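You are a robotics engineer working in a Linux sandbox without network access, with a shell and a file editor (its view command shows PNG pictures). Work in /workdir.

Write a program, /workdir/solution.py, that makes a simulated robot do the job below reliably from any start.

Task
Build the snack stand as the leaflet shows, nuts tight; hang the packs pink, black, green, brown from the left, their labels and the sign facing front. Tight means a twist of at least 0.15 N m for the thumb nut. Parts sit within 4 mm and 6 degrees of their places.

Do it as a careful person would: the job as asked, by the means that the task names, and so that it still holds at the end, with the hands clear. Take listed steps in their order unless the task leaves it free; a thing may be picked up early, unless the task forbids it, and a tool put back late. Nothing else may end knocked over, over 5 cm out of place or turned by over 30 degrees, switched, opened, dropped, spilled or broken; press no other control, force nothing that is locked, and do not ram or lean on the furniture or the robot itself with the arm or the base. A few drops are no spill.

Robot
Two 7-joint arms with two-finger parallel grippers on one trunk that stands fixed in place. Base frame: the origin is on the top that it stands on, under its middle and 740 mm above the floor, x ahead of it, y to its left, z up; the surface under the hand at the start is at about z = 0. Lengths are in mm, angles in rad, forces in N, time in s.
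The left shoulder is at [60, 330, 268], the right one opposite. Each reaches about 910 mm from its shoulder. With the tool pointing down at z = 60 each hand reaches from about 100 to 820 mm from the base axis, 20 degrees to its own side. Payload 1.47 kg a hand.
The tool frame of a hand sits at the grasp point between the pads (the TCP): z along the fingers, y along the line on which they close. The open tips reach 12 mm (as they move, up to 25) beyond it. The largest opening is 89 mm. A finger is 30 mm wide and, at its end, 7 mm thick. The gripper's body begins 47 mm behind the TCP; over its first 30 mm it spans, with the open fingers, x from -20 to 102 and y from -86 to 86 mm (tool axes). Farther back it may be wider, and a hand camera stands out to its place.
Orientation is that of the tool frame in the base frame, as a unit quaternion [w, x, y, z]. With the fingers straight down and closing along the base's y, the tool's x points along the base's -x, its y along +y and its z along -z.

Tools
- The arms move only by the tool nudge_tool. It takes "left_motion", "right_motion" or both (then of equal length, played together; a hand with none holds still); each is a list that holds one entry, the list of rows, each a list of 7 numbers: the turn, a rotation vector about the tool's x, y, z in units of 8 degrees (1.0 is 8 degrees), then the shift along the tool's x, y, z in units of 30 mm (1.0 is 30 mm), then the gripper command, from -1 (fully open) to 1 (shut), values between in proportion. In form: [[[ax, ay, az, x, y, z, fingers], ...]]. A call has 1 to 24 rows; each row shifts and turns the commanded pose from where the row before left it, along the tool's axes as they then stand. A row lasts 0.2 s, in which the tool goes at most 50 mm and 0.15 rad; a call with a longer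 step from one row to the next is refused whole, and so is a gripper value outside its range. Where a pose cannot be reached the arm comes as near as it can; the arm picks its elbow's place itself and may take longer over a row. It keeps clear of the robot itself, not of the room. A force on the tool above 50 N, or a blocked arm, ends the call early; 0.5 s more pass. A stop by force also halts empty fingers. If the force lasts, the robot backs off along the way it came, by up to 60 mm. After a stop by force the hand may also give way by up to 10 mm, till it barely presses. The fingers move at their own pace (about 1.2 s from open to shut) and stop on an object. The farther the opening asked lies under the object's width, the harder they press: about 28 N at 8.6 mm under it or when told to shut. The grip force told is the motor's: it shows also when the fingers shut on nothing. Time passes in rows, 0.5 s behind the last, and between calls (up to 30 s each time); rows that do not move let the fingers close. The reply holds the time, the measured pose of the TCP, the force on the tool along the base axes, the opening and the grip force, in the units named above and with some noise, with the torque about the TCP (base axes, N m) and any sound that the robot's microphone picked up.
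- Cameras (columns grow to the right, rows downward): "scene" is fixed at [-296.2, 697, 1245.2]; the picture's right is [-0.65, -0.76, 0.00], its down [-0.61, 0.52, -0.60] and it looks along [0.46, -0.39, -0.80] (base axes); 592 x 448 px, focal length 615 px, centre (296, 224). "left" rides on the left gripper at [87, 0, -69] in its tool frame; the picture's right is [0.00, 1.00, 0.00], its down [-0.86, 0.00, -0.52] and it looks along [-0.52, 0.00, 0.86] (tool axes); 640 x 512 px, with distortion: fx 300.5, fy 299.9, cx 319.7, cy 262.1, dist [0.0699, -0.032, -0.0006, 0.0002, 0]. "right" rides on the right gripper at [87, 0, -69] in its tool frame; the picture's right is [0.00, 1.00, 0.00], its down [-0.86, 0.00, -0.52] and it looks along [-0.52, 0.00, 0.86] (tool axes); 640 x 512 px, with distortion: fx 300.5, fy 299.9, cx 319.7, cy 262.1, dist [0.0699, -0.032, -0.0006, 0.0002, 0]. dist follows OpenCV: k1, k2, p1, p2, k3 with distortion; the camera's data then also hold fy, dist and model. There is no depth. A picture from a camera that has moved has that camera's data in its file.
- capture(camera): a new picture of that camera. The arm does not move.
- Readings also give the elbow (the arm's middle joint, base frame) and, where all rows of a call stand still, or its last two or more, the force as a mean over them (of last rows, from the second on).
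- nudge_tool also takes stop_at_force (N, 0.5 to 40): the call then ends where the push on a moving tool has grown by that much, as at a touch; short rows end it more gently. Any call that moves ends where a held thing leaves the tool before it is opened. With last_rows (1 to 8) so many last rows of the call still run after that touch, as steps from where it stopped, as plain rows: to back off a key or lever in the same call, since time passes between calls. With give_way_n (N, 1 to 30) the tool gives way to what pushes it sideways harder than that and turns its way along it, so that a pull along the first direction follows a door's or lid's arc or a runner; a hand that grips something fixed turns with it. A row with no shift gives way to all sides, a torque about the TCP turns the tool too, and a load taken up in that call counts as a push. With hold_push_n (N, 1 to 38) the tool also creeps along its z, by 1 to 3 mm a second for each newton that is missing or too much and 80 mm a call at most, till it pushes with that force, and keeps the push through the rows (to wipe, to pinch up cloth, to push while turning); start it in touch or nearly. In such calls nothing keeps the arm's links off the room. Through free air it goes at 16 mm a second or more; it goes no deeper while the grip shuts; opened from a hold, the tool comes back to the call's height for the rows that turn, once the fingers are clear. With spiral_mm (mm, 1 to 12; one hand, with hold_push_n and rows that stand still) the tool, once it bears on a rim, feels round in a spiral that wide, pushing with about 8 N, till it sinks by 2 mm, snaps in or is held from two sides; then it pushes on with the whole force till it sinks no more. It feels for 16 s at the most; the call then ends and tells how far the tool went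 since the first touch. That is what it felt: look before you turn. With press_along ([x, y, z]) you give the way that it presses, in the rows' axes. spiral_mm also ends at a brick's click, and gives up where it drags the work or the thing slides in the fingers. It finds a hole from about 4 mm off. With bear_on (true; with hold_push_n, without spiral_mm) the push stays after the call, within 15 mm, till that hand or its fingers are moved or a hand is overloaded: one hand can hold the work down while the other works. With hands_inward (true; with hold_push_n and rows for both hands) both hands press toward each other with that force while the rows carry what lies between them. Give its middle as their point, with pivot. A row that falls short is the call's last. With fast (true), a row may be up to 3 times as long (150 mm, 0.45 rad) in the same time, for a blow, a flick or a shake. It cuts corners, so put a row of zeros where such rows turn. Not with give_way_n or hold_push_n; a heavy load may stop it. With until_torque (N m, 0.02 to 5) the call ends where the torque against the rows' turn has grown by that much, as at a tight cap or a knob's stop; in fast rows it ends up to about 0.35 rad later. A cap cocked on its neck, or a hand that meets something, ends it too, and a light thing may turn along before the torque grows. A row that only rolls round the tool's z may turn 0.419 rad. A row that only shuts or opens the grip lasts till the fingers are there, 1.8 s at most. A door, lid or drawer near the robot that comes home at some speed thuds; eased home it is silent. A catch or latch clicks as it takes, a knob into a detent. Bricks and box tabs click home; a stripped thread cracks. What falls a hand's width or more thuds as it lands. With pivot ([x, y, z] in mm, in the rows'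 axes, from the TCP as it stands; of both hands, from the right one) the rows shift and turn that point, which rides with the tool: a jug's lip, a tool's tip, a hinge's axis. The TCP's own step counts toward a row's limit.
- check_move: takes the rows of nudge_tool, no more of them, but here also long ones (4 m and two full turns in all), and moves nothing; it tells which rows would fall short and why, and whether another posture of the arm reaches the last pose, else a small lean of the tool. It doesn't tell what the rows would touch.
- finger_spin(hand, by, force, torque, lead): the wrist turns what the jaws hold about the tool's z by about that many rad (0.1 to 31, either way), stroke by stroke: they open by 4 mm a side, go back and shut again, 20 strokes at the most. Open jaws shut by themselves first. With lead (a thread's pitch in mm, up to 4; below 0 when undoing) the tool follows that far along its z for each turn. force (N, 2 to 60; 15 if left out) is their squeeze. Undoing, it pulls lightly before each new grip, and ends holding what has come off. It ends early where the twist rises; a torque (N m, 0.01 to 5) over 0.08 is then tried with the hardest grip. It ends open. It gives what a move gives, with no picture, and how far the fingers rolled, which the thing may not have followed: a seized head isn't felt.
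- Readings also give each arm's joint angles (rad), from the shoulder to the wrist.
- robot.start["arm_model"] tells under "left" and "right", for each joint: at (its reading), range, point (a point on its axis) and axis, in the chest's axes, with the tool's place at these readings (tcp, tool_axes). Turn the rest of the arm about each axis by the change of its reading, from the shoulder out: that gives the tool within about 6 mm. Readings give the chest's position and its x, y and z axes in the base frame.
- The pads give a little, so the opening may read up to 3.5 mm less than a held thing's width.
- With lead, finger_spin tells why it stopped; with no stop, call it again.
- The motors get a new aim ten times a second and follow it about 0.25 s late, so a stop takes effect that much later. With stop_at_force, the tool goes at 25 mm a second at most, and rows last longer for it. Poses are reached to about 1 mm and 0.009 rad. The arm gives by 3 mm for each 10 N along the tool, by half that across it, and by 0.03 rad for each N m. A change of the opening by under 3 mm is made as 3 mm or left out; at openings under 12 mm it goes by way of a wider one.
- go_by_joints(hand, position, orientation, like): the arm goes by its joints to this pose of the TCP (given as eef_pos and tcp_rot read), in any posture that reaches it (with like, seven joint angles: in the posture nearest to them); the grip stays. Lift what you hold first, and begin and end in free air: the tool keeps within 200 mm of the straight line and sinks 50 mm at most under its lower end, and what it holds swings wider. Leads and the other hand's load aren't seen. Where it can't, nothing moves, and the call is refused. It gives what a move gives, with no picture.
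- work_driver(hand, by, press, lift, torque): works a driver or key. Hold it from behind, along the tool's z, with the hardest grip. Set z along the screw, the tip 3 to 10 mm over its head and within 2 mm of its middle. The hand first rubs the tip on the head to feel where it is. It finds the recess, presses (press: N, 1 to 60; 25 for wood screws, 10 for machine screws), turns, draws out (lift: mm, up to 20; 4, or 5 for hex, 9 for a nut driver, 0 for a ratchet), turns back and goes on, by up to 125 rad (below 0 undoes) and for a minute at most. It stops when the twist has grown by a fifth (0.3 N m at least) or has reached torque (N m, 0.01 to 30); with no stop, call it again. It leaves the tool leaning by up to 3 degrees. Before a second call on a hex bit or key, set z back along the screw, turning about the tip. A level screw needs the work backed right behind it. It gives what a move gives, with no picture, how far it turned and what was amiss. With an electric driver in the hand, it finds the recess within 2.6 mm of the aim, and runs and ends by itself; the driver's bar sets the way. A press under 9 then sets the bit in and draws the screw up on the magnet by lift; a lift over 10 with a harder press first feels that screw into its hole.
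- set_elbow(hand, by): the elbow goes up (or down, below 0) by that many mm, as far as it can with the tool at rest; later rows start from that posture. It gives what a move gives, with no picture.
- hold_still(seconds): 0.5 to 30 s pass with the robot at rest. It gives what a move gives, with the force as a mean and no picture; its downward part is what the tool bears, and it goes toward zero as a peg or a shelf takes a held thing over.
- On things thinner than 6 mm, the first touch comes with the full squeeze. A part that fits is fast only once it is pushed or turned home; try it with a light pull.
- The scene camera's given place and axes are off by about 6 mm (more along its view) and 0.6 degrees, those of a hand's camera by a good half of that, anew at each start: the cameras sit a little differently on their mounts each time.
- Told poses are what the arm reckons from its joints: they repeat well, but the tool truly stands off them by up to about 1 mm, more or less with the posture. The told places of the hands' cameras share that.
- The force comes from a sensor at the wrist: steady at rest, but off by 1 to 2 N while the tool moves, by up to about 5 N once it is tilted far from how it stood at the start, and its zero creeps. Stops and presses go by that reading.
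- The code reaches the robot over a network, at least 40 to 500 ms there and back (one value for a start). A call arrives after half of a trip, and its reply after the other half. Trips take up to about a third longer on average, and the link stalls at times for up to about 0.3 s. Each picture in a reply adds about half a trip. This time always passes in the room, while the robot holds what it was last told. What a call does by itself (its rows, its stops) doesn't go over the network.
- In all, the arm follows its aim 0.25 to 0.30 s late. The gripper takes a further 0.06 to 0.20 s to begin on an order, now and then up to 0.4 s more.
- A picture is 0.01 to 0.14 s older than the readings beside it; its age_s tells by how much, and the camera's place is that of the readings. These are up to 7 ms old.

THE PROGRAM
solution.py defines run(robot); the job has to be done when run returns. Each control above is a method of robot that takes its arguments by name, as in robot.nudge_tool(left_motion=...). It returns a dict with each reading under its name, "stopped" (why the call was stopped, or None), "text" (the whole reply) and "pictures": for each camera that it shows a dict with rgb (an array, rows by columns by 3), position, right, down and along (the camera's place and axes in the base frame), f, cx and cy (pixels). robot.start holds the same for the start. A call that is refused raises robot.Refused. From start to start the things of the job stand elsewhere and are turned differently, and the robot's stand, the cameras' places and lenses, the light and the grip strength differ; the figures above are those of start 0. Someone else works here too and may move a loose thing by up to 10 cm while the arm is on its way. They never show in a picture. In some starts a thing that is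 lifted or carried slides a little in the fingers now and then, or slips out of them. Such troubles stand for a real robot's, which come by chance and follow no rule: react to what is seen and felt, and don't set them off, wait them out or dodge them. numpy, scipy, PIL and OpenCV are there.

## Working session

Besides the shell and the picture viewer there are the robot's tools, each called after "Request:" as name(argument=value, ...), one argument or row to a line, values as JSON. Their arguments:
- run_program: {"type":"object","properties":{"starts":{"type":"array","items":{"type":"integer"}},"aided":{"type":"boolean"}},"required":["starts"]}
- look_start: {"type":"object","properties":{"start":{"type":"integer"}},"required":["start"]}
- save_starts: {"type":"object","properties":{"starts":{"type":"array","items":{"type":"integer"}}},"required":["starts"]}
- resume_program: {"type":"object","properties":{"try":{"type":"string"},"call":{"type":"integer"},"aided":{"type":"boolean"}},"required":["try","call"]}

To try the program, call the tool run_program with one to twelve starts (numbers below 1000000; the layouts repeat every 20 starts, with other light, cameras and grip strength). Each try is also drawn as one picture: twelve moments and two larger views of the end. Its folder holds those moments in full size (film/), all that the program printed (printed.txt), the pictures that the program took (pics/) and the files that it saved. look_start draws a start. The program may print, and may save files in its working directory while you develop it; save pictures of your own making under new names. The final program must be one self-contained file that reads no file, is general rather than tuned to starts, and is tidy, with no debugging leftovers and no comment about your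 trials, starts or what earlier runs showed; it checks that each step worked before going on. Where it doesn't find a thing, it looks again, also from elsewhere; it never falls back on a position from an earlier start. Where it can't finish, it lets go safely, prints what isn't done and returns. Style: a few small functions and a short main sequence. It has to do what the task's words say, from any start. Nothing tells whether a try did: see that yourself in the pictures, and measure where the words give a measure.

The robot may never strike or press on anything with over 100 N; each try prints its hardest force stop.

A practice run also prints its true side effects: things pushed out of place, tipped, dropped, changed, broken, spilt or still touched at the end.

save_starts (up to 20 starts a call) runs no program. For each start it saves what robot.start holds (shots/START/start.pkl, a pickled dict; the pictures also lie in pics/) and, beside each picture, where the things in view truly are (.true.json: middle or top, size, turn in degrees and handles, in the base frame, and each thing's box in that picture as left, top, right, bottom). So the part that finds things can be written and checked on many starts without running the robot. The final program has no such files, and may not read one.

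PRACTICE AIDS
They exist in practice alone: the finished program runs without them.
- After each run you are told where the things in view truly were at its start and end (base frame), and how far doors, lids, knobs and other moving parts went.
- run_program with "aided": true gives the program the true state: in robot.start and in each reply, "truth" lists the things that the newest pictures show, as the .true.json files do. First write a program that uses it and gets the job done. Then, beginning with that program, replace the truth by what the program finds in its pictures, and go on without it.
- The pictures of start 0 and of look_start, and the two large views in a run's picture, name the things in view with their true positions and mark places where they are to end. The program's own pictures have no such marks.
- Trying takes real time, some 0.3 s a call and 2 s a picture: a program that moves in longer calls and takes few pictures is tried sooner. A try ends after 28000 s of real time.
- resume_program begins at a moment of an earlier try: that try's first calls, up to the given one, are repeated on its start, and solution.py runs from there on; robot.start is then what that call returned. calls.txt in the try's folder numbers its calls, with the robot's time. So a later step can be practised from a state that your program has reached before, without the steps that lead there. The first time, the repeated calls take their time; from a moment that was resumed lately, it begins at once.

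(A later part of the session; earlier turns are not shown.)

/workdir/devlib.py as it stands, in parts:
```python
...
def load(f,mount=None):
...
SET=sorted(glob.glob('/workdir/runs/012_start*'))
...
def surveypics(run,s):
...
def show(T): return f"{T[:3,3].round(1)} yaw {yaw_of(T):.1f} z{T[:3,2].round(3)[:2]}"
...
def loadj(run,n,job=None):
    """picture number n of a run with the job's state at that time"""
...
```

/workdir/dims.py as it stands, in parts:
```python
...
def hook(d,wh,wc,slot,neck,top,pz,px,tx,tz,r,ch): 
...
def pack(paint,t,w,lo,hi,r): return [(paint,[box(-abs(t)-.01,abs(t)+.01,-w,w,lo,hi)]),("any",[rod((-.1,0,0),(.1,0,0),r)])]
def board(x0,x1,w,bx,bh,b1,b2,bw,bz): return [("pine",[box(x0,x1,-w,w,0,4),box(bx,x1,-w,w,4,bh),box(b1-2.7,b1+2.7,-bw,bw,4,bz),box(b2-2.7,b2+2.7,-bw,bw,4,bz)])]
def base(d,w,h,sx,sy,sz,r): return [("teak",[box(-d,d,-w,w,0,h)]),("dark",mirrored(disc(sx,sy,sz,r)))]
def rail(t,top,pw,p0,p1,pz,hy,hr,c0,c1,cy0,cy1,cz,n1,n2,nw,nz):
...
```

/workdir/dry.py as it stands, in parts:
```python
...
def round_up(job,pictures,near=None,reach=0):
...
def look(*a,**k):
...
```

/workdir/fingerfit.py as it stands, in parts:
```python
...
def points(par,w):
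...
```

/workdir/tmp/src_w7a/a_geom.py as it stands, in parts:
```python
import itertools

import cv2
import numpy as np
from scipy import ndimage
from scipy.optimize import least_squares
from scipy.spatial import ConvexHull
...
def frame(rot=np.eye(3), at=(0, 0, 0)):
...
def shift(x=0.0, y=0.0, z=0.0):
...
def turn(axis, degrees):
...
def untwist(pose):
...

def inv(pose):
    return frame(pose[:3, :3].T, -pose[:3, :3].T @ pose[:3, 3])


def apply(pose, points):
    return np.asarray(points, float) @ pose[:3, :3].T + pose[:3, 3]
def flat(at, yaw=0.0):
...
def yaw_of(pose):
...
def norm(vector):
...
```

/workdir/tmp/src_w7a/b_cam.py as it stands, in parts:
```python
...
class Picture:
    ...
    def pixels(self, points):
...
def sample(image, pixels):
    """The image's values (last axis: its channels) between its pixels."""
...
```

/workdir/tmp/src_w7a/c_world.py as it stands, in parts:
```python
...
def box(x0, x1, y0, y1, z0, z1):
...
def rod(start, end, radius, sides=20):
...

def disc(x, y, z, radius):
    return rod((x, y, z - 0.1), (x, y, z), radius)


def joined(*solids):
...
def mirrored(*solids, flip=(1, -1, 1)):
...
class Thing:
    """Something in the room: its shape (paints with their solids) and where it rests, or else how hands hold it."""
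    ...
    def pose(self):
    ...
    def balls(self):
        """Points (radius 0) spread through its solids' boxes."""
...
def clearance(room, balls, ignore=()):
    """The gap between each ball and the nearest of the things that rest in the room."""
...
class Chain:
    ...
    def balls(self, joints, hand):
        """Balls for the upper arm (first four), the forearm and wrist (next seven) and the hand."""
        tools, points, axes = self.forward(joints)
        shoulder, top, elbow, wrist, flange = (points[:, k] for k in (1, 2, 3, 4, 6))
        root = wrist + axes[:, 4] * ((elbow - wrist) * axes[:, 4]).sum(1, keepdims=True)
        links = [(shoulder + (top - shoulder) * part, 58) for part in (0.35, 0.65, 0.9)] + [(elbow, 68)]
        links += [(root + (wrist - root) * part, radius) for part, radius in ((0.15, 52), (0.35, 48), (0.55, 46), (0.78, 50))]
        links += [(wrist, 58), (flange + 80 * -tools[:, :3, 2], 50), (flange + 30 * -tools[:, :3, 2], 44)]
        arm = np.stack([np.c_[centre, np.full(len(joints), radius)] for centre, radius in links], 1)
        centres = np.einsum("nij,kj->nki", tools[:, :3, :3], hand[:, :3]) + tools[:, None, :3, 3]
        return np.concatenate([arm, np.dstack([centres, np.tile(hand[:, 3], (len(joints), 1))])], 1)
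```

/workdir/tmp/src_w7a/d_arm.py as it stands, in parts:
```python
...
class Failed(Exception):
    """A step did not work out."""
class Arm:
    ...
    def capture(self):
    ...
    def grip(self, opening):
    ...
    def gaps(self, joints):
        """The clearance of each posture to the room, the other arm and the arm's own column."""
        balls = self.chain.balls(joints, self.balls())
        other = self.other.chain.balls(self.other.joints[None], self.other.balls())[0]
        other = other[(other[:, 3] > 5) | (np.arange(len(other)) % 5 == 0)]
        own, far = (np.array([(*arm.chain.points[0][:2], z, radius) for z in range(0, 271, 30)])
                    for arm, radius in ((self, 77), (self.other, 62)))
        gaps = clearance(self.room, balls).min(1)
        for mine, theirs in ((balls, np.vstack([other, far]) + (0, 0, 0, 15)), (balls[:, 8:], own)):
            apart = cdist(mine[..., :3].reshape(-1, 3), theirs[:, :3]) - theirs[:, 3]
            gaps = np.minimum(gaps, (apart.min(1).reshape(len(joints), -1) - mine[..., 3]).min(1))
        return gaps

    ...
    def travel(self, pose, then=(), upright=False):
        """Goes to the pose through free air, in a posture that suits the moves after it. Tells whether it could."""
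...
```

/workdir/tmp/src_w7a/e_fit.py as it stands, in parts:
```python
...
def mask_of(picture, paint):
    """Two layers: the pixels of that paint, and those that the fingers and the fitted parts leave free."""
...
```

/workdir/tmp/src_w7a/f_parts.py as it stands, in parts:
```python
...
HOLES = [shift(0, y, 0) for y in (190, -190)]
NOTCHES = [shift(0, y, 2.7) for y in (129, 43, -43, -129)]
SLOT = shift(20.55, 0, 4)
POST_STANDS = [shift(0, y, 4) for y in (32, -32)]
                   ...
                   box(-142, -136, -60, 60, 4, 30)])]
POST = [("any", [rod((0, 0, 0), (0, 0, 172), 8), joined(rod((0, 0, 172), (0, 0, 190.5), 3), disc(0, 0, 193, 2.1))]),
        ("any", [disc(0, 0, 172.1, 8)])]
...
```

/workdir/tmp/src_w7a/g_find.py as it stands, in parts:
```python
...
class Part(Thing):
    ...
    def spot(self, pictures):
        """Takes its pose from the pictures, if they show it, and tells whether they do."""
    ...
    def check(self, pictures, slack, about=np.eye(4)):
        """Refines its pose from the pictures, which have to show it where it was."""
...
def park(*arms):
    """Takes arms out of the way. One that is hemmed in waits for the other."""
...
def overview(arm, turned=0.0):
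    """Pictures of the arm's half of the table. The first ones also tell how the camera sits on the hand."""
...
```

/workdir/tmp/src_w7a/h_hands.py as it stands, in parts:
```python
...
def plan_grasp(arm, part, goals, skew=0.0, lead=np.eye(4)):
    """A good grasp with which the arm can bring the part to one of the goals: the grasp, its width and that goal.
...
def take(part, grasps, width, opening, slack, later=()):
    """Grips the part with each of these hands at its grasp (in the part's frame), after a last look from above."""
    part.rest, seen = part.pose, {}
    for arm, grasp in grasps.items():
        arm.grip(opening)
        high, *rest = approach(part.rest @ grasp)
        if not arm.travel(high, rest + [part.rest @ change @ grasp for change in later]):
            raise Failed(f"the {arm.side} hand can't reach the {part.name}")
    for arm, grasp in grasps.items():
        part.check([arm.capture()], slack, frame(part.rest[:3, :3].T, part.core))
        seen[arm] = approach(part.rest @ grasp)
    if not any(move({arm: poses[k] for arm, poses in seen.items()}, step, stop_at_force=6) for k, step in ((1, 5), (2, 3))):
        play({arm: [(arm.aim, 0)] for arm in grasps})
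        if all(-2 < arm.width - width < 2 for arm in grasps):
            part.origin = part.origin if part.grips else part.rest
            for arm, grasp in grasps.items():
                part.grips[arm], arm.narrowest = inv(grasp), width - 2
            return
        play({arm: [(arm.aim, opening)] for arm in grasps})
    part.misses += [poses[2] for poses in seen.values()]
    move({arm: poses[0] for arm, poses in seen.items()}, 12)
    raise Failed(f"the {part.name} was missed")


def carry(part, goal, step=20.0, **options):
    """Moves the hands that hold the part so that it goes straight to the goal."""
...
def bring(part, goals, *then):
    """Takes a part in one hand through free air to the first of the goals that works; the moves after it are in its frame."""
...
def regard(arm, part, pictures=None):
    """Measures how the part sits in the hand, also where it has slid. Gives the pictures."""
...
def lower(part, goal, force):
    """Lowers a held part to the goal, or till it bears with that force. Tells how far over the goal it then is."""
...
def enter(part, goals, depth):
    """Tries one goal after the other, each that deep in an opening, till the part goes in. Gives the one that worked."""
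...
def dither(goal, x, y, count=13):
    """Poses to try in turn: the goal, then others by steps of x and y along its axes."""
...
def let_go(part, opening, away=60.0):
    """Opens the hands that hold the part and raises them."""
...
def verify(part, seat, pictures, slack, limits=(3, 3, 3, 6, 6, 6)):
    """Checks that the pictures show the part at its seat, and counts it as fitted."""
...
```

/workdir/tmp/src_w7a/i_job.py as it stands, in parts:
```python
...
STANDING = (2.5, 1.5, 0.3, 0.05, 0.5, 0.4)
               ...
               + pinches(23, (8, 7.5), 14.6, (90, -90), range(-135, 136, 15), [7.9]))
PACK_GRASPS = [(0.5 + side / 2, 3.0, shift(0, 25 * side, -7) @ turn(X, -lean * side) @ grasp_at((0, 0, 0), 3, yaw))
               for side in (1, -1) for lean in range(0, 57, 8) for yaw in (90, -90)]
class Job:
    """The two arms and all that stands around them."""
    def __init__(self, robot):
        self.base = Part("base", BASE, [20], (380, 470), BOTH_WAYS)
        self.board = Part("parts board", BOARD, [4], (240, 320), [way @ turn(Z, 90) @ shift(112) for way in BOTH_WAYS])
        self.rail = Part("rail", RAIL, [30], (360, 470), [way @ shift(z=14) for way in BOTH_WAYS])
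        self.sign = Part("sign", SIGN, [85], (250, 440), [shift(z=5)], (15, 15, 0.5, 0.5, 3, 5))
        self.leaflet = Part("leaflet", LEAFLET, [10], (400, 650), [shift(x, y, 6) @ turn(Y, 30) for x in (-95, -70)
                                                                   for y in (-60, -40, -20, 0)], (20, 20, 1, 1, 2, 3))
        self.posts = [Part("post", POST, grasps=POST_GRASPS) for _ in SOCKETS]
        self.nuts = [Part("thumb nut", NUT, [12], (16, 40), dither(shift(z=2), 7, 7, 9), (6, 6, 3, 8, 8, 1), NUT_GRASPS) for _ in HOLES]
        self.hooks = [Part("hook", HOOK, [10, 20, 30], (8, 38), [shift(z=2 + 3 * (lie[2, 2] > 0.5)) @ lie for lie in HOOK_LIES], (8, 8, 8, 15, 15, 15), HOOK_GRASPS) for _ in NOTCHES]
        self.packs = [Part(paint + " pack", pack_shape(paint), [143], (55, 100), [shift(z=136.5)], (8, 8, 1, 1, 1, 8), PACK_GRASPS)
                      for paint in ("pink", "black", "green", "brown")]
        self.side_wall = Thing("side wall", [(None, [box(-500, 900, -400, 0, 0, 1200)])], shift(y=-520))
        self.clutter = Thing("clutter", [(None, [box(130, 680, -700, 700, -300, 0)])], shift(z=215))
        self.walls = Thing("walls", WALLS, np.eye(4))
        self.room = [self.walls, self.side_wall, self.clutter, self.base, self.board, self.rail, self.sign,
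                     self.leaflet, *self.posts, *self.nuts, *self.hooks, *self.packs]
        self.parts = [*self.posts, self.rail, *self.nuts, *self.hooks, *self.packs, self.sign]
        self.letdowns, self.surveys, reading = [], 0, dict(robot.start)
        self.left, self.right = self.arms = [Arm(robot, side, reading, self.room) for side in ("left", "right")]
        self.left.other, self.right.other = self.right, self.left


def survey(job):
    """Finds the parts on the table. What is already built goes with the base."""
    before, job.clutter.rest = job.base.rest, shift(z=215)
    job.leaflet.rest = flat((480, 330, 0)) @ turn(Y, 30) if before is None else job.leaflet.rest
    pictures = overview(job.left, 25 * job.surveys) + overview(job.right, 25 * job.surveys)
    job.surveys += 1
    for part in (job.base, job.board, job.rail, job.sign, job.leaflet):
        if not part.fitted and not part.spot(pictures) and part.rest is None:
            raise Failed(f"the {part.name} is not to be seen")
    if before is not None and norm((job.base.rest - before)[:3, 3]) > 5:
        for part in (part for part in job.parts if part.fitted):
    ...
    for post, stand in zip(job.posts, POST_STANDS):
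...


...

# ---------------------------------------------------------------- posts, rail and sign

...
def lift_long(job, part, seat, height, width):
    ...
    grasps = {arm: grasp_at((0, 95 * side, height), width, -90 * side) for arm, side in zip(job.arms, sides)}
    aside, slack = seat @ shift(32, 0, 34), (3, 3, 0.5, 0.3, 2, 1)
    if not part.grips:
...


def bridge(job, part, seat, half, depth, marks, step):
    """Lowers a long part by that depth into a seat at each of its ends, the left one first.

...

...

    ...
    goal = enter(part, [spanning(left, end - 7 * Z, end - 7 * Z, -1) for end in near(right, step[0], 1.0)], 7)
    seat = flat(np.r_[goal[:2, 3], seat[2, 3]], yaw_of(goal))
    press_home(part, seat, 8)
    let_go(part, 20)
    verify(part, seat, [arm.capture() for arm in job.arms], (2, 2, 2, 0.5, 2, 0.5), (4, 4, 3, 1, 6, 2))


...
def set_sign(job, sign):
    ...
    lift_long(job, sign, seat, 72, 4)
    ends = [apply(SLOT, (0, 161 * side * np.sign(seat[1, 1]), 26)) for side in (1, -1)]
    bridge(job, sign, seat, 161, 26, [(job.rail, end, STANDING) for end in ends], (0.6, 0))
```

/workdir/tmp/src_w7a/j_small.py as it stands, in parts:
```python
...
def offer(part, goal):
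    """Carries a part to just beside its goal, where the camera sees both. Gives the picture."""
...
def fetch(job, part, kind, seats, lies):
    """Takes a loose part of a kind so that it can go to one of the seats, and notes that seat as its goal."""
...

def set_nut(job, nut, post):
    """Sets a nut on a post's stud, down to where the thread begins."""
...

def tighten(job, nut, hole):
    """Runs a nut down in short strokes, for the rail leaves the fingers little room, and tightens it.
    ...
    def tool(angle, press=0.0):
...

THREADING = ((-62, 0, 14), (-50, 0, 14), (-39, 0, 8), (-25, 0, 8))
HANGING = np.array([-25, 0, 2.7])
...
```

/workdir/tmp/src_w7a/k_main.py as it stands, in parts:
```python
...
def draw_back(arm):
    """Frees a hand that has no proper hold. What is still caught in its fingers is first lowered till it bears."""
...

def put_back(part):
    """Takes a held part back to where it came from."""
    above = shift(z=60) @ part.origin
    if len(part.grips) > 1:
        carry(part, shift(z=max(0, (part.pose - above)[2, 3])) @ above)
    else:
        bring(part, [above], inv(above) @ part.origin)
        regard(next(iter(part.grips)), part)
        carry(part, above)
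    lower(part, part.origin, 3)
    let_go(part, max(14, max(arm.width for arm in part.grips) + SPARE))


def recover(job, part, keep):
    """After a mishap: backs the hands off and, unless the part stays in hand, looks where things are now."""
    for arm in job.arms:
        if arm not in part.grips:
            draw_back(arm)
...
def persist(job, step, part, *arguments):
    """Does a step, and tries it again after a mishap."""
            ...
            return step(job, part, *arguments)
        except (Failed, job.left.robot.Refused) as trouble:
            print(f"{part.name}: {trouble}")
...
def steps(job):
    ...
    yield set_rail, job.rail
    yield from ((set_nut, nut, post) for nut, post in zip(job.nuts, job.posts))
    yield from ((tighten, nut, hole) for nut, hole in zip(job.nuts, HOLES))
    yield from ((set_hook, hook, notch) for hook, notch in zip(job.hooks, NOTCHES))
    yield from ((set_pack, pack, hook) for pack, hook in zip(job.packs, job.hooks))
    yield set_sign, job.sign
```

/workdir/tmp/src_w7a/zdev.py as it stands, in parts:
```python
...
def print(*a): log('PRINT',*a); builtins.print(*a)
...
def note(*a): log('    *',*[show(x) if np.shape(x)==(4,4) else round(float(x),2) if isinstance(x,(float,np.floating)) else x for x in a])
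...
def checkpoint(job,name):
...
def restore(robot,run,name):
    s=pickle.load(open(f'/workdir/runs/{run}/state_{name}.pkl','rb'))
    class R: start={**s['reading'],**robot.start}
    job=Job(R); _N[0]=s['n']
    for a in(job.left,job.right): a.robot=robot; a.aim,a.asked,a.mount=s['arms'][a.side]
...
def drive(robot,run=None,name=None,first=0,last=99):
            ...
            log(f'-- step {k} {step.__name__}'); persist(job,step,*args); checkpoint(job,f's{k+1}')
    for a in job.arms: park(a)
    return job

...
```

View /workdir/tmp/a.png

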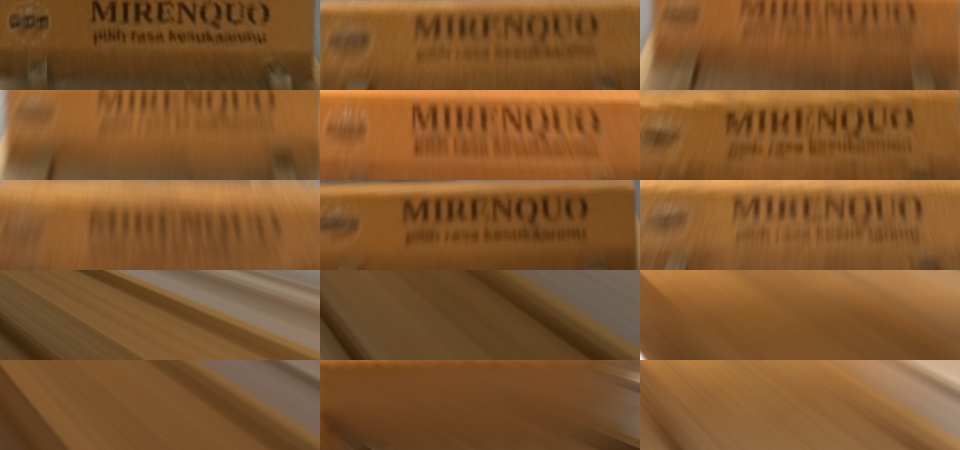

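```bash
cd /workdir && cat > tmp/ed.py <<'E'
import sys
def sub(f,a,b,n=1):
    p='/workdir/src/'+f; s=open(p).read()
    assert s.count(a)>=1,(f,a[:60]); assert n==0 or s.count(a)==n,(f,a[:60],s.count(a))
    open(p,'w').write(s.replace(a,b))
def between(f,start,end,b):
    p='/workdir/src/'+f; s=open(p).read(); i=s.index(start); j=s.index(end,i) if end else len(s)
    open(p,'w').write(s[:i]+b+s[j:])
E
cat > tmp/e1.py <<'E'
from ed import *
sub('a_geom.py','''def inv(pose):
    return frame(pose[:3, :3].T, -pose[:3, :3].T @ pose[:3, 3])


''','')
sub('a_geom.py','import numpy as np\n','import numpy as np\nfrom numpy.linalg import inv\n')
sub('a_geom.py','from scipy import ndimage\n','')
sub('c_world.py','"""Balls for the upper arm (first four), the forearm and wrist (next seven) and the hand."""','"""Balls for the shoulder\'s housing (first), the upper arm (next four), the forearm and wrist (seven) and the hand."""')
sub('c_world.py','''        links = [(shoulder + (top - shoulder) * part, 58) for part in (0.35, 0.65, 0.9)] + [(elbow, 68)]
''','''        links = [(shoulder - 75 * np.sign(self.points[0, 1]) * axes[:, 1], 58)]
        links += [(shoulder + (top - shoulder) * part, 58) for part in (0.35, 0.65, 0.9)] + [(elbow, 68)]
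''')
sub('d_arm.py','''        gaps = clearance(self.room, balls).min(1)
        for mine, theirs in ((balls, np.vstack([other, far]) + (0, 0, 0, 15)), (balls[:, 8:], own)):''','''        housing = norm(balls[:, 9:, :3] - balls[:, :1, :3]) - balls[:, 9:, 3] - balls[:, :1, 3]
        gaps = np.minimum(clearance(self.room, balls).min(1), housing.min(1))
        for mine, theirs in ((balls, np.vstack([other, far]) + (0, 0, 0, 15)), (balls[:, 9:], own)):''')
sub('d_arm.py',"the other arm and the arm's own column.","the other arm and the arm's own column and shoulder.")
sub('c_world.py','''def disc(x, y, z, radius):''','''def lid(solid):
    """The top of a box."""
    low, high = solid.corners.min(0), solid.corners.max(0)
    return box(low[0], high[0], low[1], high[1], high[2], high[2] + 0.1)


def disc(x, y, z, radius):''')
sub('f_parts.py','SLOT = shift(20.55, 0, 4)','SLOT = shift(20.55, 0, 8)')
between('f_parts.py','POST = [','SIGN = ','''STUD = joined(rod((0, 0, 172), (0, 0, 190.5), 3), disc(0, 0, 193, 2.1))
POST = [("any", [rod((0, 0, 0), (0, 0, 172), 8), STUD]), ("any", [disc(0, 0, 172.1, 8)])]
RAIL_BLOCKS = [box(-2.9, 2.9, -34, 34, 0, 28)] + mirrored(
    box(-2.9, 2.9, 52, 120, 0, 28), box(-2.9, 2.9, 138, 170, 0, 28), box(-13.8, 13.8, 170, 205.8, 0, 8),
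    box(15.4, 25.7, 148, 166, 0, 30), box(2.9, 15.4, 148, 166, 0, 8))
RAIL = [("white", [box(-2.9, 2.9, -170, 170, 0, 22), *RAIL_BLOCKS]), ("light", [lid(block) for block in RAIL_BLOCKS]),
        ("dark", mirrored(disc(0, 190, 8.1, 3.4)))]
''')
sub('h_hands.py','''        if not arm.travel(high, rest + [part.rest @ change @ grasp for change in later]):
''','''        if not arm.travel(high, rest + [part.rest @ change @ grasp for change in later]):
            part.misses.append(rest[-1])
''')
sub('i_job.py','[shift(z=5)], (15, 15, 0.5, 0.5, 3, 5))','[shift(z=5)], (15, 15, 0.1, 0.01, 3, 5))')
sub('i_job.py','[143], (55, 100), [shift(z=136.5)], (8, 8, 1, 1, 1, 8), PACK_GRASPS)','[143], (55, 100), PACK_WAYS, (8, 8, 1, 1, 1, 8), PACK_GRASPS)')
sub('i_job.py','PACK_GRASPS = [','PACK_WAYS = [flat(136.5 * Z, yaw) for yaw in range(-45, 46, 15)]\nPACK_GRASPS = [')
sub('i_job.py','(3, 3, 0.5, 0.3, 2, 1)','(3, 3, 0.3, 0.03, 2, 1)')
sub('i_job.py','''    ends = [apply(SLOT, (0, 161 * side * np.sign(seat[1, 1]), 26)) for side in (1, -1)]
    bridge(job, sign, seat, 161, 26,''','''    ends = [apply(SLOT, (0, 161 * side * np.sign(seat[1, 1]), 22)) for side in (1, -1)]
    bridge(job, sign, seat, 161, 22,''')
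sub('i_job.py','''    seat = flat(np.r_[goal[:2, 3], seat[2, 3]], yaw_of(goal))
''','''    seat = flat(np.r_[goal[:2, 3], seat[2, 3]], yaw_of(goal))
    carry(part, shift(z=depth - 16) @ seat, 2, stop_at_force=8)
''')
between('j_small.py','def set_nut(','def tighten','''def set_nut(job, nut, hole):
    """Sets a nut on the stud in a hole of the rail, down to where the thread begins."""
    park(job.right)
    if not nut.grips:
        fetch(job, nut, job.nuts, [job.rail.rest @ hole @ flat(14 * Z, yaw) for yaw in range(0, 360, 20)], [np.eye(4)])
    pictures = offer(nut, nut.goal)
    job.rail.check(pictures, STANDING)
    post, score = fit(Thing("post", [("any", [STUD])]), job.rail.rest @ hole @ shift(z=-172), pictures,
                  (0.5, 0.5, 0.1, 0.01, 0.01, 0.01), reaches=(4, 2.5, 2), spacing=1.5)
    note("stud", score, untwist(inv(job.rail.rest @ hole @ shift(z=-172)) @ post))
    seat = enter(nut, dither(flat(apply(post, (0, 0, 186)), yaw_of(nut.goal)), 0.9, 0.9), 7)
    let_go(nut, 36)
    verify(nut, seat, [job.left.capture()], (1, 1, 3, 2, 2, 0.1))


''')
between('j_small.py','THREADING =',None,'''HOVERING = np.array([-84, 0, 59])
THREADING = ((-62, 0, 14), (-50, 0, 14), (-39, 0, 8), (-25.5, 0, 8))
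HANGING = np.array([-25.5, 0, 2.7])


def set_pack(job, pack, hook, notch):
    """The right hand threads a pack on a hook, while the left one's camera looks on."""
    def at(point):
        return frame(job.rail.rest[:3, :3], apply(hook.rest, point))

    arm, hook.rest = job.right, job.rail.rest @ notch
    park(job.left)
    if not pack.grips:
        if not (plan := plan_grasp(arm, pack, [at(HANGING)], lead=frame(at=HOVERING - HANGING - 45 * Z))):
            raise Failed(f"there is no room to grasp the {pack.name}")
        take(pack, {arm: plan[0]}, 3.0, 20, (3, 1, 0.3, 0.3, 1, 3), [shift(z=165)])
        carry(pack, shift(z=165) @ pack.pose, 10)
    bring(pack, [at(HOVERING)], *(frame(at=point - HOVERING) for point in (THREADING[0], HANGING)))
    carry(pack, at(THREADING[0]), 5, stop_at_force=3)
    job.left.grip(14)
    yaws = (-150, -135, 180, -120) if arm.aim[1, 3] < pack.pose[1, 3] else (165, 180, -165, -150, -135)
    pictures = look(job.left, pack.pose[:3, 3], 290, 55, yaws, 1)
    hook.check(regard(arm, pack, pictures), (2, 1, 0.5, 1, 2, 3))
    carry(pack, at(THREADING[0]))
    if any(carry(pack, at(point), 2, stop_at_force=3) for point in THREADING[1:]) \\
            or lower(pack, at(HANGING - 8 * Z), 3) < 2:
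        for point in (*THREADING[::-1], HOVERING):
            carry(pack, at(point))
        raise Failed(f"the {pack.name} missed its hook")
    let_go(pack, 14)
    verify(pack, at(HANGING), [job.left.capture()], (6, 2, 2, 4, 4, 6), (15, 6, 5, 12, 12, 25))
''')
sub('k_main.py','(set_nut, nut, post) for nut, post in zip(job.nuts, job.posts)','(set_nut, nut, hole) for nut, hole in zip(job.nuts, HOLES)')
sub('k_main.py','(set_pack, pack, hook) for pack, hook in zip(job.packs, job.hooks)','(set_pack, *trio) for trio in zip(job.packs, job.hooks, NOTCHES)')
E
cd tmp && python3 e1.py && cd .. && grep -n ndimage src/[a-y]*.py; cat dry.py | head -70; cat dryall
```

```text
# kinematic dry run with stubbed vision: ./py dry.py steps starts...   (steps like 0,1,2 or all)
import sys,devlib as D
from devlib import *
class Refused(Exception): pass
class Fake:
    Refused=Refused
    def __init__(s,job): s.job=job; s.r=job.left.reading; s.r['stopped']=None; s.worst=(99,''); s.n=0; s.slack=9
    def put(s,a,q):
        T=a.chain.forward(np.array(q)[None])[0][0]; x,y,z,w=Rotation.from_matrix(T[:3,:3]).as_quat(); h=a.side
        s.r.update({h+'_eef_pos':T[:3,3].tolist(),h+'_tcp_rot':[w,x,y,z],h+'_joint angles':list(q)}); return {}
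    def go_by_joints(s,hand,position,orientation,like): s.n+=1; return s.put(getattr(s.job,hand),like)
    def nudge_tool(s,**k):
        arms=[a for a in s.job.arms if a.side+'_motion' in k]; T={a:a.aim for a in arms}
        for i in range(len(k[arms[0].side+'_motion'][0])):
            for a in arms:
                r=k[a.side+'_motion'][0][i]; assert norm(r[3:6])*30<50 and norm(r[:3])*8<(24 if abs(r[2])>0.99*norm(r[:3]) else 8.6),r
                T[a]=T[a]@twist(np.r_[np.array(r[3:6])*30,np.array(r[:3])*8]); q,ok=a.chain.solve(T[a],a.joints[None]); s.put(a,q[0])
                s.slack=min(s.slack,a.chain.slack(q[0]) if ok[0] else -9)
                s.r[a.side+'_grip_width']=max((1-r[6])/2*89,s.W)
        for a in arms:
            b=a.chain.balls(a.joints[None],hand_balls(a.width))[0]; o=a.other.chain.balls(a.other.joints[None],hand_balls(a.other.width))[0]
            g=(cdist(b[:,:3],o[:,:3])-b[:,3:]-o[:,3]).min(); s.worst=min(s.worst,(round(g),'other arm'))
            for t in s.job.room:
                if t.rest is not None and not t.grips and t is not s.part and t.name!='clutter': s.worst=min(s.worst,(round(clearance([t],b).min()),t.name))
        return {}
Arm.capture=lambda s:None
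Part.check=lambda *a,**k:None
Part.spot=lambda *a,**k:True
def round_up(job,pictures,near=None,reach=0):
    for kind in (job.nuts,job.hooks):
        loose=[p for p in kind if not p.fitted]; R=[p.rest for p in loose if p.rest is not None]
        R.sort(key=lambda r:sum(norm(apply(r,kind[0].core)-l)<15 for l in job.letdowns))
        for p,r in zip(loose,R+[None]*4): p.rest=r; p.score=0 if r is None else 0.8 if near is not None and norm(p.middle-near)<75 else 0.5
D.round_up=round_up
_choose=D.choose
def choose(*a):
    r=_choose(*a); F.how+='' if r[1] else f's{r[2]}'; return r
D.choose=choose
D.regard=lambda arm,part,pictures=None:[None]
_take=D.take
def take(part,grasps,width,*a): F.W=width; F.g=[part.pose@g for g in grasps.values()][0]; _take(part,grasps,width,*a)
D.take=take
_lower=D.lower
def lower(part,goal,force):
    if 'pack' in part.name: return 7
    _lower(part,goal,0); return 0
D.lower=lower
_look=D.look
def look(*a,**k):
    r=_look(*a,**k); F.views.append(len(r)); return r
D.look=look
def tighten(job,nut,hole): pass
D.tighten=tighten
LAST=[]
_travel=Arm.travel
def travel(s,pose,then=(),**k): LAST[:]=[s,pose,then]; return _travel(s,pose,then,**k)
Arm.travel=travel
def near(a,q):
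    b=a.chain.balls(q[None],a.balls())[0]
    return [(t.name,round(clearance([t],b).min())) for t in a.room if t.rest is not None and not t.grips and clearance([t],b).min()<20]
def why(a,pose,then):
    q=a.chain.postures(pose); c=a.choices(pose,then)
    return f"\n    from {a.pose[:3,3].round()} {a.joints} gap {a.gaps(a.joints[None]).round()} {near(a,a.joints)} raised {len(a.raised(a.joints))}\n    to {pose[:3,3].round()} z{pose[:3,2]} postures {len(q)} plain {len(a.choices(pose))} choices {len(c)} "+(f"{c[0]} {near(a,c[0])} raised {len(a.raised(c[0]))}" if len(c) else f"{a.gaps(q).round() if len(q) else ''}")
want=range(16) if sys.argv[1]=='all' else eval('['+sys.argv[1]+']')
for st in map(int,sys.argv[2:]):
    job=layout(st,np.random.default_rng(1)); F=Fake(job); F.W=0; t0=time.time(); out=[]
    t=[t for t in truth(st) if 'notched' in t['name']][0]; job.rail.rest=tpose(t,14)@shift(-6)
    for p,S in zip(job.posts,POST_STANDS): p.rest=job.board.rest@S
    for p in job.nuts+job.hooks:
        if p.rest is not None: settle(job,p)
#!/bin/bash
cd /workdir; ./py dry.py $1 0 1 2 3 4 5 6 7 8 9 > tmp/dry_0.txt 2>&1 & ./py dry.py $1 10 11 12 13 14 15 16 17 18 19 > tmp/dry_1.txt 2>&1; wait; cat tmp/dry_0.txt tmp/dry_1.txt
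```

```bash
cd /workdir && grep -h -E "pack (in hand|check|slid)|hook check" runs/032_start152/log.txt runs/032_start143/log.txt | grep -A3 "pack in hand" | cut -c1-140 | head -40; W=150 ./lg 032_start152 "step 12" 40 | grep -v -E "go_by" | sed -n 8,30p
```

```text
    * pink pack in hand [266.4 121.7 194.6] y-0.2 z[-0.019 -0.007] 0.79 [ 0.686  0.069  0.589 -1.118  0.57   0.326]
    * hook check [327.7 120.3 181.1] y-0.1 z[0.015 0.013] 0.72 [ 0.302 -0.162 -0.12  -0.115  1.029  0.168]
    * pink pack check [303.3 121.6 183.1] y-0.6 z[0.003 0.001] 0.76 [ 0.542  1.247 -1.063  0.073  0.128 -0.769]
    * black pack check [ 227.1 -317.6  135.1] y-5.0 z[-0.009  0.006] 0.9 [ 0.395 -0.755  0.022 -0.023  0.167  0.124]
    * black pack in hand [266.7  35.9 196.3] y-0.3 z[-0.013 -0.006] 0.77 [ 0.38  -0.    -0.655 -0.764  0.477  0.461]
    * hook check [327.4  33.6 181.1] y-0.7 z[-0.025  0.024] 0.76 [-0.066 -0.095  0.039  0.084 -1.619  0.809]
    * black pack check [302.9  35.4 182.1] y-0.3 z[0.009 0.009] 0.8 [ 0.61   1.473 -1.074 -0.348  0.502 -0.488]
    * green pack check [ 412.3 -334.2  135. ] y-5.1 z[0.002 0.005] 0.89 [ 0.31  -1.021  0.026 -0.023  0.016 -0.136]
    * green pack in hand [267.2 -50.1 195.4] y-0.3 z[-0.019 -0.008] 0.8 [-0.262  0.066  0.137 -1.086  0.634  0.419]
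    * hook check [328.1 -51.1 181.3] y-0.8 z[-0.012  0.005] 0.72 [ 0.155 -0.186 -0.041 -0.081 -0.567 -0.26 ]
    * green pack check [303.6 -49.  182.5] y-0.7 z[0.006 0.017] 0.64 [ 0.525  1.744 -1.192 -0.824  0.341 -0.875]
    * brown pack check [ 288.7 -322.9  135.5] y-4.9 z[ 0.027 -0.001] 0.69 [ 0.45  -0.718 -0.008  0.007 -0.34   0.096]
    * brown pack in hand [ 266.1 -138.1  197. ] y0.2 z[ 0.018 -0.001] 0.8 [-0.049  0.113 -1.554 -0.992 -0.204 -0.019]
    * hook check [ 327.6 -137.8  181.4] y-0.3 z[-0.029  0.007] 0.75 [-0.556  1.06   0.161 -0.516 -1.889 -0.243]
    * brown pack check [ 302.7 -136.2  182.7] y-1.3 z[0.003 0.003] 0.67 [ 0.124  1.473 -0.706 -0.045  0.137 -1.472]
    * hook check [333.8 248.2  10.8] y6.4 z[ 0. -0.] 0.64 [ 0.193 -0.654 -0.003  0.37  -0.1   -0.167]
--
    * pink pack in hand [242.8  76.  196.5] y1.9 z[-0.015 -0.013] 0.72 [-0.572  0.027 -0.604 -0.998  0.702  0.245]
    * hook check [303.4  80.  180.7] y2.3 z[-0.006 -0.029] 0.68 [-0.374 -0.11   0.19  -0.    -1.02  -0.575]
    * pink pack check [277.5  78.7 183. ] y0.8 z[-0.006 -0.02 ] 0.72 [-0.943 -0.147 -0.183  1.134 -0.522 -1.321]
    * black pack check [ 221.5 -399.8  134.9] y13.0 z[-0.004  0.003] 0.88 [-0.057  0.219 -0.028  0.038  0.132  0.069]
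    * black pack in hand [246.3  -9.1 194.8] y1.8 z[-0.013 -0.001] 0.75 [-0.614  0.054 -0.213 -0.876 -0.001  0.361]
    * hook check [306.9  -6.2 180.6] y1.9 z[-0.004 -0.004] 0.71 [-0.462 -0.286  0.237  0.143 -0.804 -0.44 ]
    * black pack check [281.2  -5.7 182.3] y1.2 z[ 0.007 -0.006] 0.79 [-0.618  1.38  -0.918  0.355  0.276 -0.9  ]
    * green pack check [ 403.  -359.   134.9] y12.9 z[0.005 0.004] 0.88 [-0.676 -0.148 -0.024 -0.102 -0.481 -0.089]
    * green pack in hand [249.3 -95.  196.3] y1.8 z[-0.01 -0.01] 0.83 [-0.167 -0.033 -1.355 -0.738  0.561  0.365]
    * hook check [310.6 -92.9 181.4] y1.9 z[-0.019  0.006] 0.72 [-0.373  0.2    0.071 -0.086 -0.668  0.198]
    * green pack check [284.4 -92.  182.4] y1.2 z[ 0.006 -0.01 ] 0.65 [-1.039  1.793 -1.207  0.594  0.22  -0.933]
    * brown pack check [ 282.  -385.8  134.7] y12.9 z[0.002 0.014] 0.78 [ 0.146  0.531 -0.02  -0.071 -0.422  0.581]
    * brown pack in hand [ 251.5 -178.4  196.3] y1.8 z[-0.004 -0.019] 0.72 [-0.514 -0.004 -0.397 -0.406  1.053  0.358]
    * hook check [ 313.4 -178.1  181.3] y1.1 z[0.024 0.005] 0.67 [ 0.201 -0.322 -0.077  0.05   0.985  0.316]
    * brown pack check [ 289.5 -176.6  183.2] y0.3 z[0.009 0.004] 0.74 [ 1.073  1.822 -1.421 -0.244  0.389 -1.851]
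 #386 r nudge17 t988.4 p[225.1 -343.3 317.8] y-95.3 z[0.011 -0.006] w1.9/24 F[0.1 -0.2 0.1] M[0.03 0.04 0.] 
 #392 r nudge5 t999.5 p[266.5 10.6 213.2] y-90.1 z[-0.006 -0.003] w1.9/24 F[0.1 -0.4 0.4] M[0.06 0.03 -0.01] saf3 
 #393 l nudge1 t1000.4 p[159.9 330.2 599.7] y-120.0 z[0.002 0.001] w13.9/0 F[0.3 -0.3 -0.2] M[0.04 0.03 -0.01] 
 #398 picture 398l
 * black pack in hand [266.7 35.9 196.3] y-0.3 z[-0.013 -0.006] 0.77 [0.38 -0. -0.655 -0.764 0.477 0.461]
 * hook check [327.4 33.6 181.1] y-0.7 z[-0.025 0.024] 0.76 [-0.066 -0.095 0.039 0.084 -1.619 0.809]
 #399 r nudge1 t1007.0 p[265.5 10.3 210.9] y-89.6 z[-0.011 -0.009] w1.9/24 F[0.1 -0.4 0.4] M[0.07 0.03 -0.01] 
 #400 r nudge7 t1009.1 p[277.4 9.4 211.3] y-89.6 z[-0.011 -0.009] w1.9/25 F[0.3 -0.4 0.1] M[0.06 0.05 -0.01] saf3 
 #401 r nudge7 t1011.1 p[288.2 10.1 205.7] y-89.6 z[-0.011 -0.009] w1.9/24 F[0.1 -0.6 0.2] M[0.09 0.02 -0.01] saf3 
 #402 r nudge7 t1013.2 p[302.8 9.1 206.1] y-89.6 z[-0.011 -0.009] w1.9/25 F[0.2 -0.5 0.2] M[0.07 0.05 -0.01] saf3 
 #403 r nudge15 t1016.1 p[302.4 9.6 198.1] y-89.6 z[-0.013 -0.007] w1.9/24 F[0.3 -0.6 1.9] M[0.09 0.08 -0.01] saf3 stopped in row 11 (right hand): F
 #404 r nudge1 t1017.2 p[302.4 9.6 197.9] y-89.6 z[-0.011 -0.009] w13.9/0 F[0.4 -0.4 0.7] M[0.06 0.08 -0.01] 
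 #405 r nudge5 t1018.9 p[302.2 10. 258.4] y-89.6 z[-0.01 -0.007] w13.9/0 F[0.5 -0.3 0.3] M[0.06 0.09 -0.01] 
 #406 picture 406l
 * black pack check [302.9 35.4 182.1] y-0.3 z[0.009 0.009] 0.8 [0.61 1.473 -1.074 -0.348 0.502 -0.488]
== s13 after call 406 t1018.9 cpu154
-- step 13 set_pack
```

```bash
cd /workdir && cat > tmp/t5.py <<'E'
from devlib import *
def lettering(S,pictures,ys):
    row=apply(S,[[(-2,y,z) for z in range(52,75,3)] for y in ys]); found=[]
    for p in pictures:
        if apply(inv(S),p.pose[:3,3])[0]<-50 and sample(mask_of(p,'orange'),p.pixels(row))[...,1].min()>0.5:
            b=sample(p.even,p.pixels(row)).mean((1,2)); found.append(round(100*float(np.std(b[5:]-b[:-5])/b.mean()),1))
    return found
for d in sorted(glob.glob('runs/032_*')+glob.glob('runs/029_*')+SET):
    if d in SET: ps=surveypics(d,'l')+surveypics(d,'r')
    else:
        ps=[load(f) for f in sorted(glob.glob(d+'/0[012]?[lr].pkl'))]; m={p.r['side']:p.r['mount'] for p in [load(f) for f in sorted(glob.glob(d+'/0[2-5]?[lr].pkl'))]}
        ps=[load(p.name,m.get(p.r['side'])) for p in ps if p.opening>80 and p.tool[2,3]>370]
    job=Job(D._R) if 0 else loadj('032_start152',503).job; job.sign.rest=None
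    ok=job.sign.spot(ps)
    print(d[-12:],len(ps),ok and show(job.sign.rest),ok and lettering(job.sign.rest,ps,range(-80,81)),ok and lettering(job.sign.rest,ps,range(-145,-110)))
E
./py tmp/t5.py
```

```text
012_start100 6 [453.3 -17.6   5. ] yaw -4.8 z[-0.04  0.  ] [15.4, 5.4, 10.8, 4.4] [14.8, 3.9, 10.7, 8.0, 8.6]
012_start101 6 [431.7 -30.3   5. ] yaw 4.1 z[-0.02 -0.  ] [9.1, 2.1, 18.1, 11.3] [4.7, 1.0, 6.9, 6.4, 6.9]
012_start102 6 [ 472.6 -189.3    5. ] yaw -4.6 z[-0.03  0.  ] [13.5, 19.4, 15.1] [4.6, 7.6, 4.2]
012_start103 6 [487.  -32.8   5. ] yaw 1.1 z[-0.03 -0.  ] [27.2, 19.6, 15.3] [12.4, 6.2, 9.0, 7.9, 6.2]
012_start104 6 [485.3 -83.    5. ] yaw -0.4 z[-0.02  0.  ] [19.4, 9.5, 21.6, 19.9] [4.7, 9.2, 7.0, 7.5]
012_start109 6 [430.9  -6.    5. ] yaw 1.7 z[-0.04 -0.  ] [12.0, 3.8, 24.6, 16.6] [4.1, 1.8, 8.5, 2.1, 3.4]
012_start114 6 [433.4 -32.5   5. ] yaw -1.8 z[-0.03  0.  ] [9.2, 3.2, 20.8, 11.4] [4.2, 2.2, 8.9, 5.5, 5.4]
012_start117 6 [488.6 -58.7   5. ] yaw -1.1 z[-0.03  0.  ] [20.8, 18.8, 16.7] [3.2, 7.4, 8.7, 6.4]
029_start120 6 [451.2 -36.7   5. ] yaw -4.9 z[-0.03  0.  ] [19.2, 9.8, 14.5, 9.6] [7.2, 3.6, 5.0, 4.5, 5.9]
029_start124 6 [486.  -82.7   5. ] yaw -0.5 z[-0.03  0.  ] [18.5, 5.4, 18.6, 16.6] [1.8, 7.1, 6.5, 7.1]
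029_start125 6 [420.8 -30.6   5. ] yaw 4.7 z[-0.03 -0.  ] [6.5, 20.0, 13.7] [1.8, 7.8, 3.6, 6.4]
029_start129 6 [429.3  -3.1   5. ] yaw 1.6 z[-0.03 -0.  ] [13.6, 4.2, 17.0, 8.3] [7.4, 2.4, 6.5, 7.0, 7.6]
029_start130 6 [425.2   2.7   5. ] yaw -0.2 z[-0.04  0.  ] [21.0, 9.8, 16.4, 4.7] [10.6, 8.7, 6.1, 6.0, 4.5]
029_start133 6 [445.7 -12.6   5. ] yaw 0.0 z[-0.03  0.  ] [18.4, 7.1, 16.4, 9.2] [9.4, 2.6, 6.8, 6.2, 7.0]
032_start141 6 [432.4 -29.9   5. ] yaw 4.2 z[-0.03 -0.  ] [12.2, 6.1, 14.5, 7.7] [4.9, 2.0, 6.0, 5.7, 4.7]
032_start142 6 [ 472.9 -188.     5. ] yaw -4.5 z[-0.03  0.  ] [23.0, 23.6, 20.4] [10.0, 9.5, 6.6]
032_start143 6 [487.6 -32.3   5. ] yaw 1.5 z[-0.04 -0.  ] [16.3, 6.4, 14.1, 12.2] [7.5, 3.6, 6.0, 7.4, 7.1]
032_start146 6 [420.  -27.9   5. ] yaw -0.0 z[-0.03  0.  ] [7.9, 3.0, 15.9, 4.8] [3.2, 1.1, 7.0, 4.0, 4.4]
032_start147 6 [432.5 -20.4   5. ] yaw 0.6 z[-0.03 -0.  ] [18.6, 7.7, 14.2, 5.3] [6.6, 4.6, 5.1, 5.0, 4.6]
032_start148 6 [ 424.9 -115.1    5. ] yaw 0.4 z[-0.04 -0.  ] [4.4, 2.4, 22.9, 19.5] [8.6, 4.4, 8.7]
032_start149 6 [430.6  -4.9   5. ] yaw 1.6 z[-0.03 -0.  ] [14.9, 5.8, 23.5, 13.8] [5.4, 1.9, 7.2, 4.1, 4.1]
032_start151 6 [411.7 -80.3   5. ] yaw 0.6 z[-0.03 -0.  ] [4.9, 1.9, 12.2, 6.7] [4.1, 4.8, 2.2, 3.3]
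032_start152 6 [491.2  -8.8   5. ] yaw -2.1 z[-0.03  0.  ] [17.9, 12.0, 21.6, 19.3] [5.3, 3.8, 5.5, 3.1, 6.5]
032_start154 6 [433.1 -32.4   5. ] yaw -1.8 z[-0.03  0.  ] [14.8, 5.9, 19.0, 11.6] [6.0, 2.9, 8.4, 4.4, 6.0]
```

```bash
cd /workdir && sed -i 's/range(-145,-110)/range(-152,-124)/; s/range(-80,81)/range(-100,61)/; s/print(d\[-12:\],len(ps),ok and show(job.sign.rest),ok and lettering(\(.*\)),ok and lettering(\(.*\)))$/print(max(lettering(\1)),max(lettering(\2)),end="; ")/' tmp/t5.py && ./py tmp/t5.py
```

```text
17.3 12.6; 18.6 1.4; 20.0 0.6; 28.0 1.4; 22.3 0.9; 25.6 1.4; 21.3 1.6; 21.0 1.5; 19.6 1.7; 19.2 3.4; 20.6 2.0; 17.5 2.2; 21.3 5.2; 18.9 2.9; 15.1 2.6; 24.3 1.3; 16.6 2.1; 16.7 1.4; 18.7 1.0; 23.2 1.5; 24.0 2.1; 12.2 1.2; 22.3 0.8; 19.5 2.2; 
```

```bash
cd /workdir && cat > tmp/e2.py <<'E'
from ed import *
between('i_job.py','def survey(job):','# ---------------------------------------------------------------- posts, rail','''def lettering(sign, pictures):
    """How strongly print shows on the sign's front, in the picture that has the best view of it."""
    row, found = apply(sign.rest, [[(-2, y, z) for z in range(52, 75, 3)] for y in range(-90, 91)]), []
    for picture in pictures:
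        pixels = picture.pixels(row)
        if apply(inv(sign.rest), picture.pose[:3, 3])[0] < -50 and sample(mask_of(picture, "orange"), pixels)[..., 1].all():
            bright = sample(picture.even, pixels).mean((1, 2))
            found.append(np.std(bright[5:] - bright[:-5]) / bright.mean())
    return max(found, default=np.inf)


def search(parts, views):
    """Takes one set of pictures after the other till each of the parts has a place. Gives the last set."""
    for pictures in views:
        parts = [part for part in parts if not part.fitted and not part.spot(pictures) and part.rest is None]
        if not parts:
            return pictures
    raise Failed(f"the {parts[0].name} is not to be seen")


def table_views(job):
    for _ in range(4):
        job.surveys += 1
        yield overview(job.left, 25 * job.surveys - 25) + overview(job.right, 25 * job.surveys - 25)


def tray_views(job, pictures):
    """Close pictures of the packs, wherever the wide ones show their paints."""
    for turned in (0, 20, -20, 45):
        spots = [spot[:3, 3] for pack in job.packs if not pack.fitted for spot in pack.spots(pictures)
                 if abs(apply(inv(job.base.rest), spot[:3, 3])[1]) > 230 and spot[1, 3] < 0]
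        if spots:
            middle = np.mean(spots, 0) + 130 * Z
            job.side_wall.rest = shift(y=min(job.side_wall.rest[1, 3], middle[1] - 200))
            yield look(job.right, middle, 280 + turned, 40, turned + np.array([180, 0, 150, 30, -150, -30]))
        pictures = overview(job.right, turned + 15)
        yield pictures


def survey(job):
    """Finds the parts on the table. What is already built goes with the base."""
    before, job.clutter.rest = job.base.rest, shift(z=215)
    pictures = search((job.base, job.board, job.rail, job.sign, job.leaflet), table_views(job))
    if before is None and lettering(job.sign, pictures) < 0.06:
        job.sign.rest, job.sign.ways = job.sign.rest @ turn(Z, 180), [way @ turn(Z, 180) for way in job.sign.ways]
    if before is not None and norm((job.base.rest - before)[:3, 3]) > 5:
        for part in (part for part in job.parts if part.fitted):
            part.rest = job.base.rest @ inv(before) @ part.rest
    for post, stand in zip(job.posts, POST_STANDS):
        post.rest = post.rest if post.fitted else job.board.rest @ stand
    round_up(job, pictures)
    if not job.packs[-1].fitted:
        search(job.packs, tray_views(job, pictures[-3:]))
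        park(job.right)
    job.clutter.rest = shift(z=58)


''')
between('k_main.py','def put_back','def recover','''def put_back(part):
    """Takes a held part back to where it came from."""
    above = shift(z=60) @ part.origin
    if len(part.grips) > 1:
        carry(part, shift(z=max(0, (part.pose - above)[2, 3])) @ above)
    else:
        bring(part, [above], inv(above) @ part.origin)
    for arm in part.grips:
        regard(arm, part)
    carry(part, above)
    with contextlib.suppress(Failed):
        enter(part, dither(part.origin, 1, 0, 7), 7)
    lower(part, part.origin, 3)
    let_go(part, max(14, max(arm.width for arm in part.grips) + SPARE))


''')
sub('a_geom.py','import itertools\n','import contextlib\nimport itertools\n')
p='/workdir/src/k_main.py'
open(p,'a').write('''

def withdraw(job):
    """Sets down what a hand still holds, and takes the hands away."""
    for part in (part for part in job.parts if part.grips):
        with contextlib.suppress(*job.troubles):
            put_back(part)
    for arm in job.arms:
        with contextlib.suppress(*job.troubles):
            draw_back(arm)
            park(arm)


def run(robot):
    job = Job(robot)
    to_do = list(steps(job))
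    try:
        survey(job)
        while to_do:
            persist(job, *to_do[0])
            del to_do[0]
    except job.troubles as trouble:
        print(f"Stopped: {trouble}. Not done:", ", ".join(f"{step.__name__} ({part.name})" for step, part, *_ in to_do))
    withdraw(job)
''')
sub('k_main.py','except (Failed, job.left.robot.Refused) as trouble','except job.troubles as trouble')
sub('i_job.py','        self.letdowns, self.surveys, reading = [], 0, dict(robot.start)\n','        self.letdowns, self.surveys, self.troubles, reading = [], 0, (Failed, robot.Refused), dict(robot.start)\n')
sub('zdev.py',"    class R: start={**s['reading'],**robot.start}\n","    class R: start={**s['reading'],**robot.start}; Refused=robot.Refused\n")
sub('zdev.py',"    for a in job.arms: park(a)\n","    withdraw(job); checkpoint(job,'end')\n")
E
cd tmp && python3 e2.py && cd .. && sed -i "s/class _R: start=\(.*\)$/class _R: start=\1; Refused=KeyError/; s/class R: start=\(.*\)$/class R: start=\1; Refused=KeyError/" devlib.py && grep -n "class .*R:" devlib.py && sed -n 70,100p dry.py
```

```text
35:class _R: start=pickle.load(open('/workdir/shots/0/start.pkl','rb')); Refused=KeyError
48:    class R: start=pickle.load(open(f'/workdir/shots/{st}/start.pkl','rb')); Refused=KeyError
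71:    class R: start=s['reading']; Refused=KeyError
        if p.rest is not None: settle(job,p)
    for a in job.arms: a.robot=F; F.put(a,a.joints); a.aim=a.pose
    for k,(step,part,*args) in enumerate(D.steps(job)):
        F.part=part; F.worst=(99,''); F.slack=9; F.views=[]; F.how=''
        if k in want and part.rest is not None:
            try:
              try: step(job,part,*args)
              except Failed as e:
                if 'no room' not in str(e): raise
                F.how+='NOROOM'; round_up(job,None); step(job,part,*args)
              out.append(f"{k}:{F.how}L{np.degrees(np.arcsin(-F.g[1,2])):.0f} {F.worst[0]}{F.worst[1][:4]}"+(f" slack{F.slack:.2f}" if F.slack<0.1 else '')+(f" v{F.views}" if F.views and min(F.views)<(1 if k>10 else 2) else ''))
            except Failed as e: out.append(f"{k}:FAILED {e} {why(*LAST)}"); break
        elif step.__name__!='tighten':
            part.fitted=True
            part.rest={'set_post':lambda:job.base.rest@args[0]@shift(z=-30),'set_rail':lambda:job.base.rest@shift(22.5,0,178),'set_nut':lambda:args[0].rest@shift(z=180),'set_hook':lambda:job.rail.rest@args[0],'set_pack':lambda:args[0].rest@shift(-25,0,2.7),'set_sign':lambda:job.rail.rest@SLOT}[step.__name__]()
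    print(st,*out,f'{time.time()-t0:.0f}s',flush=True)
    if os.environ.get('WHY') and 'FAILED' in out[-1]:
        a,pose,then=LAST; goal=a.choices(pose,then)[0]; S,E=a.raised(a.joints),a.raised(goal)
        def tell(p,q):
            way=np.linspace(p,q,30); g=a.gaps(way); k=g.argmin(); return f"{a.is_clear(p,q,15,True)} min {g.min():.0f} at {k} {a.chain.forward(way[k][None])[0][0][:3,3].round()} {near(a,way[k])}"
        for q in S[1:]: print('  up',tell(S[0],q))
        for q in E[1:]: print('  down',tell(q,goal))
        for p in S[::2]:
            for q in E[::2]: print('  across',tell(p,q))
```

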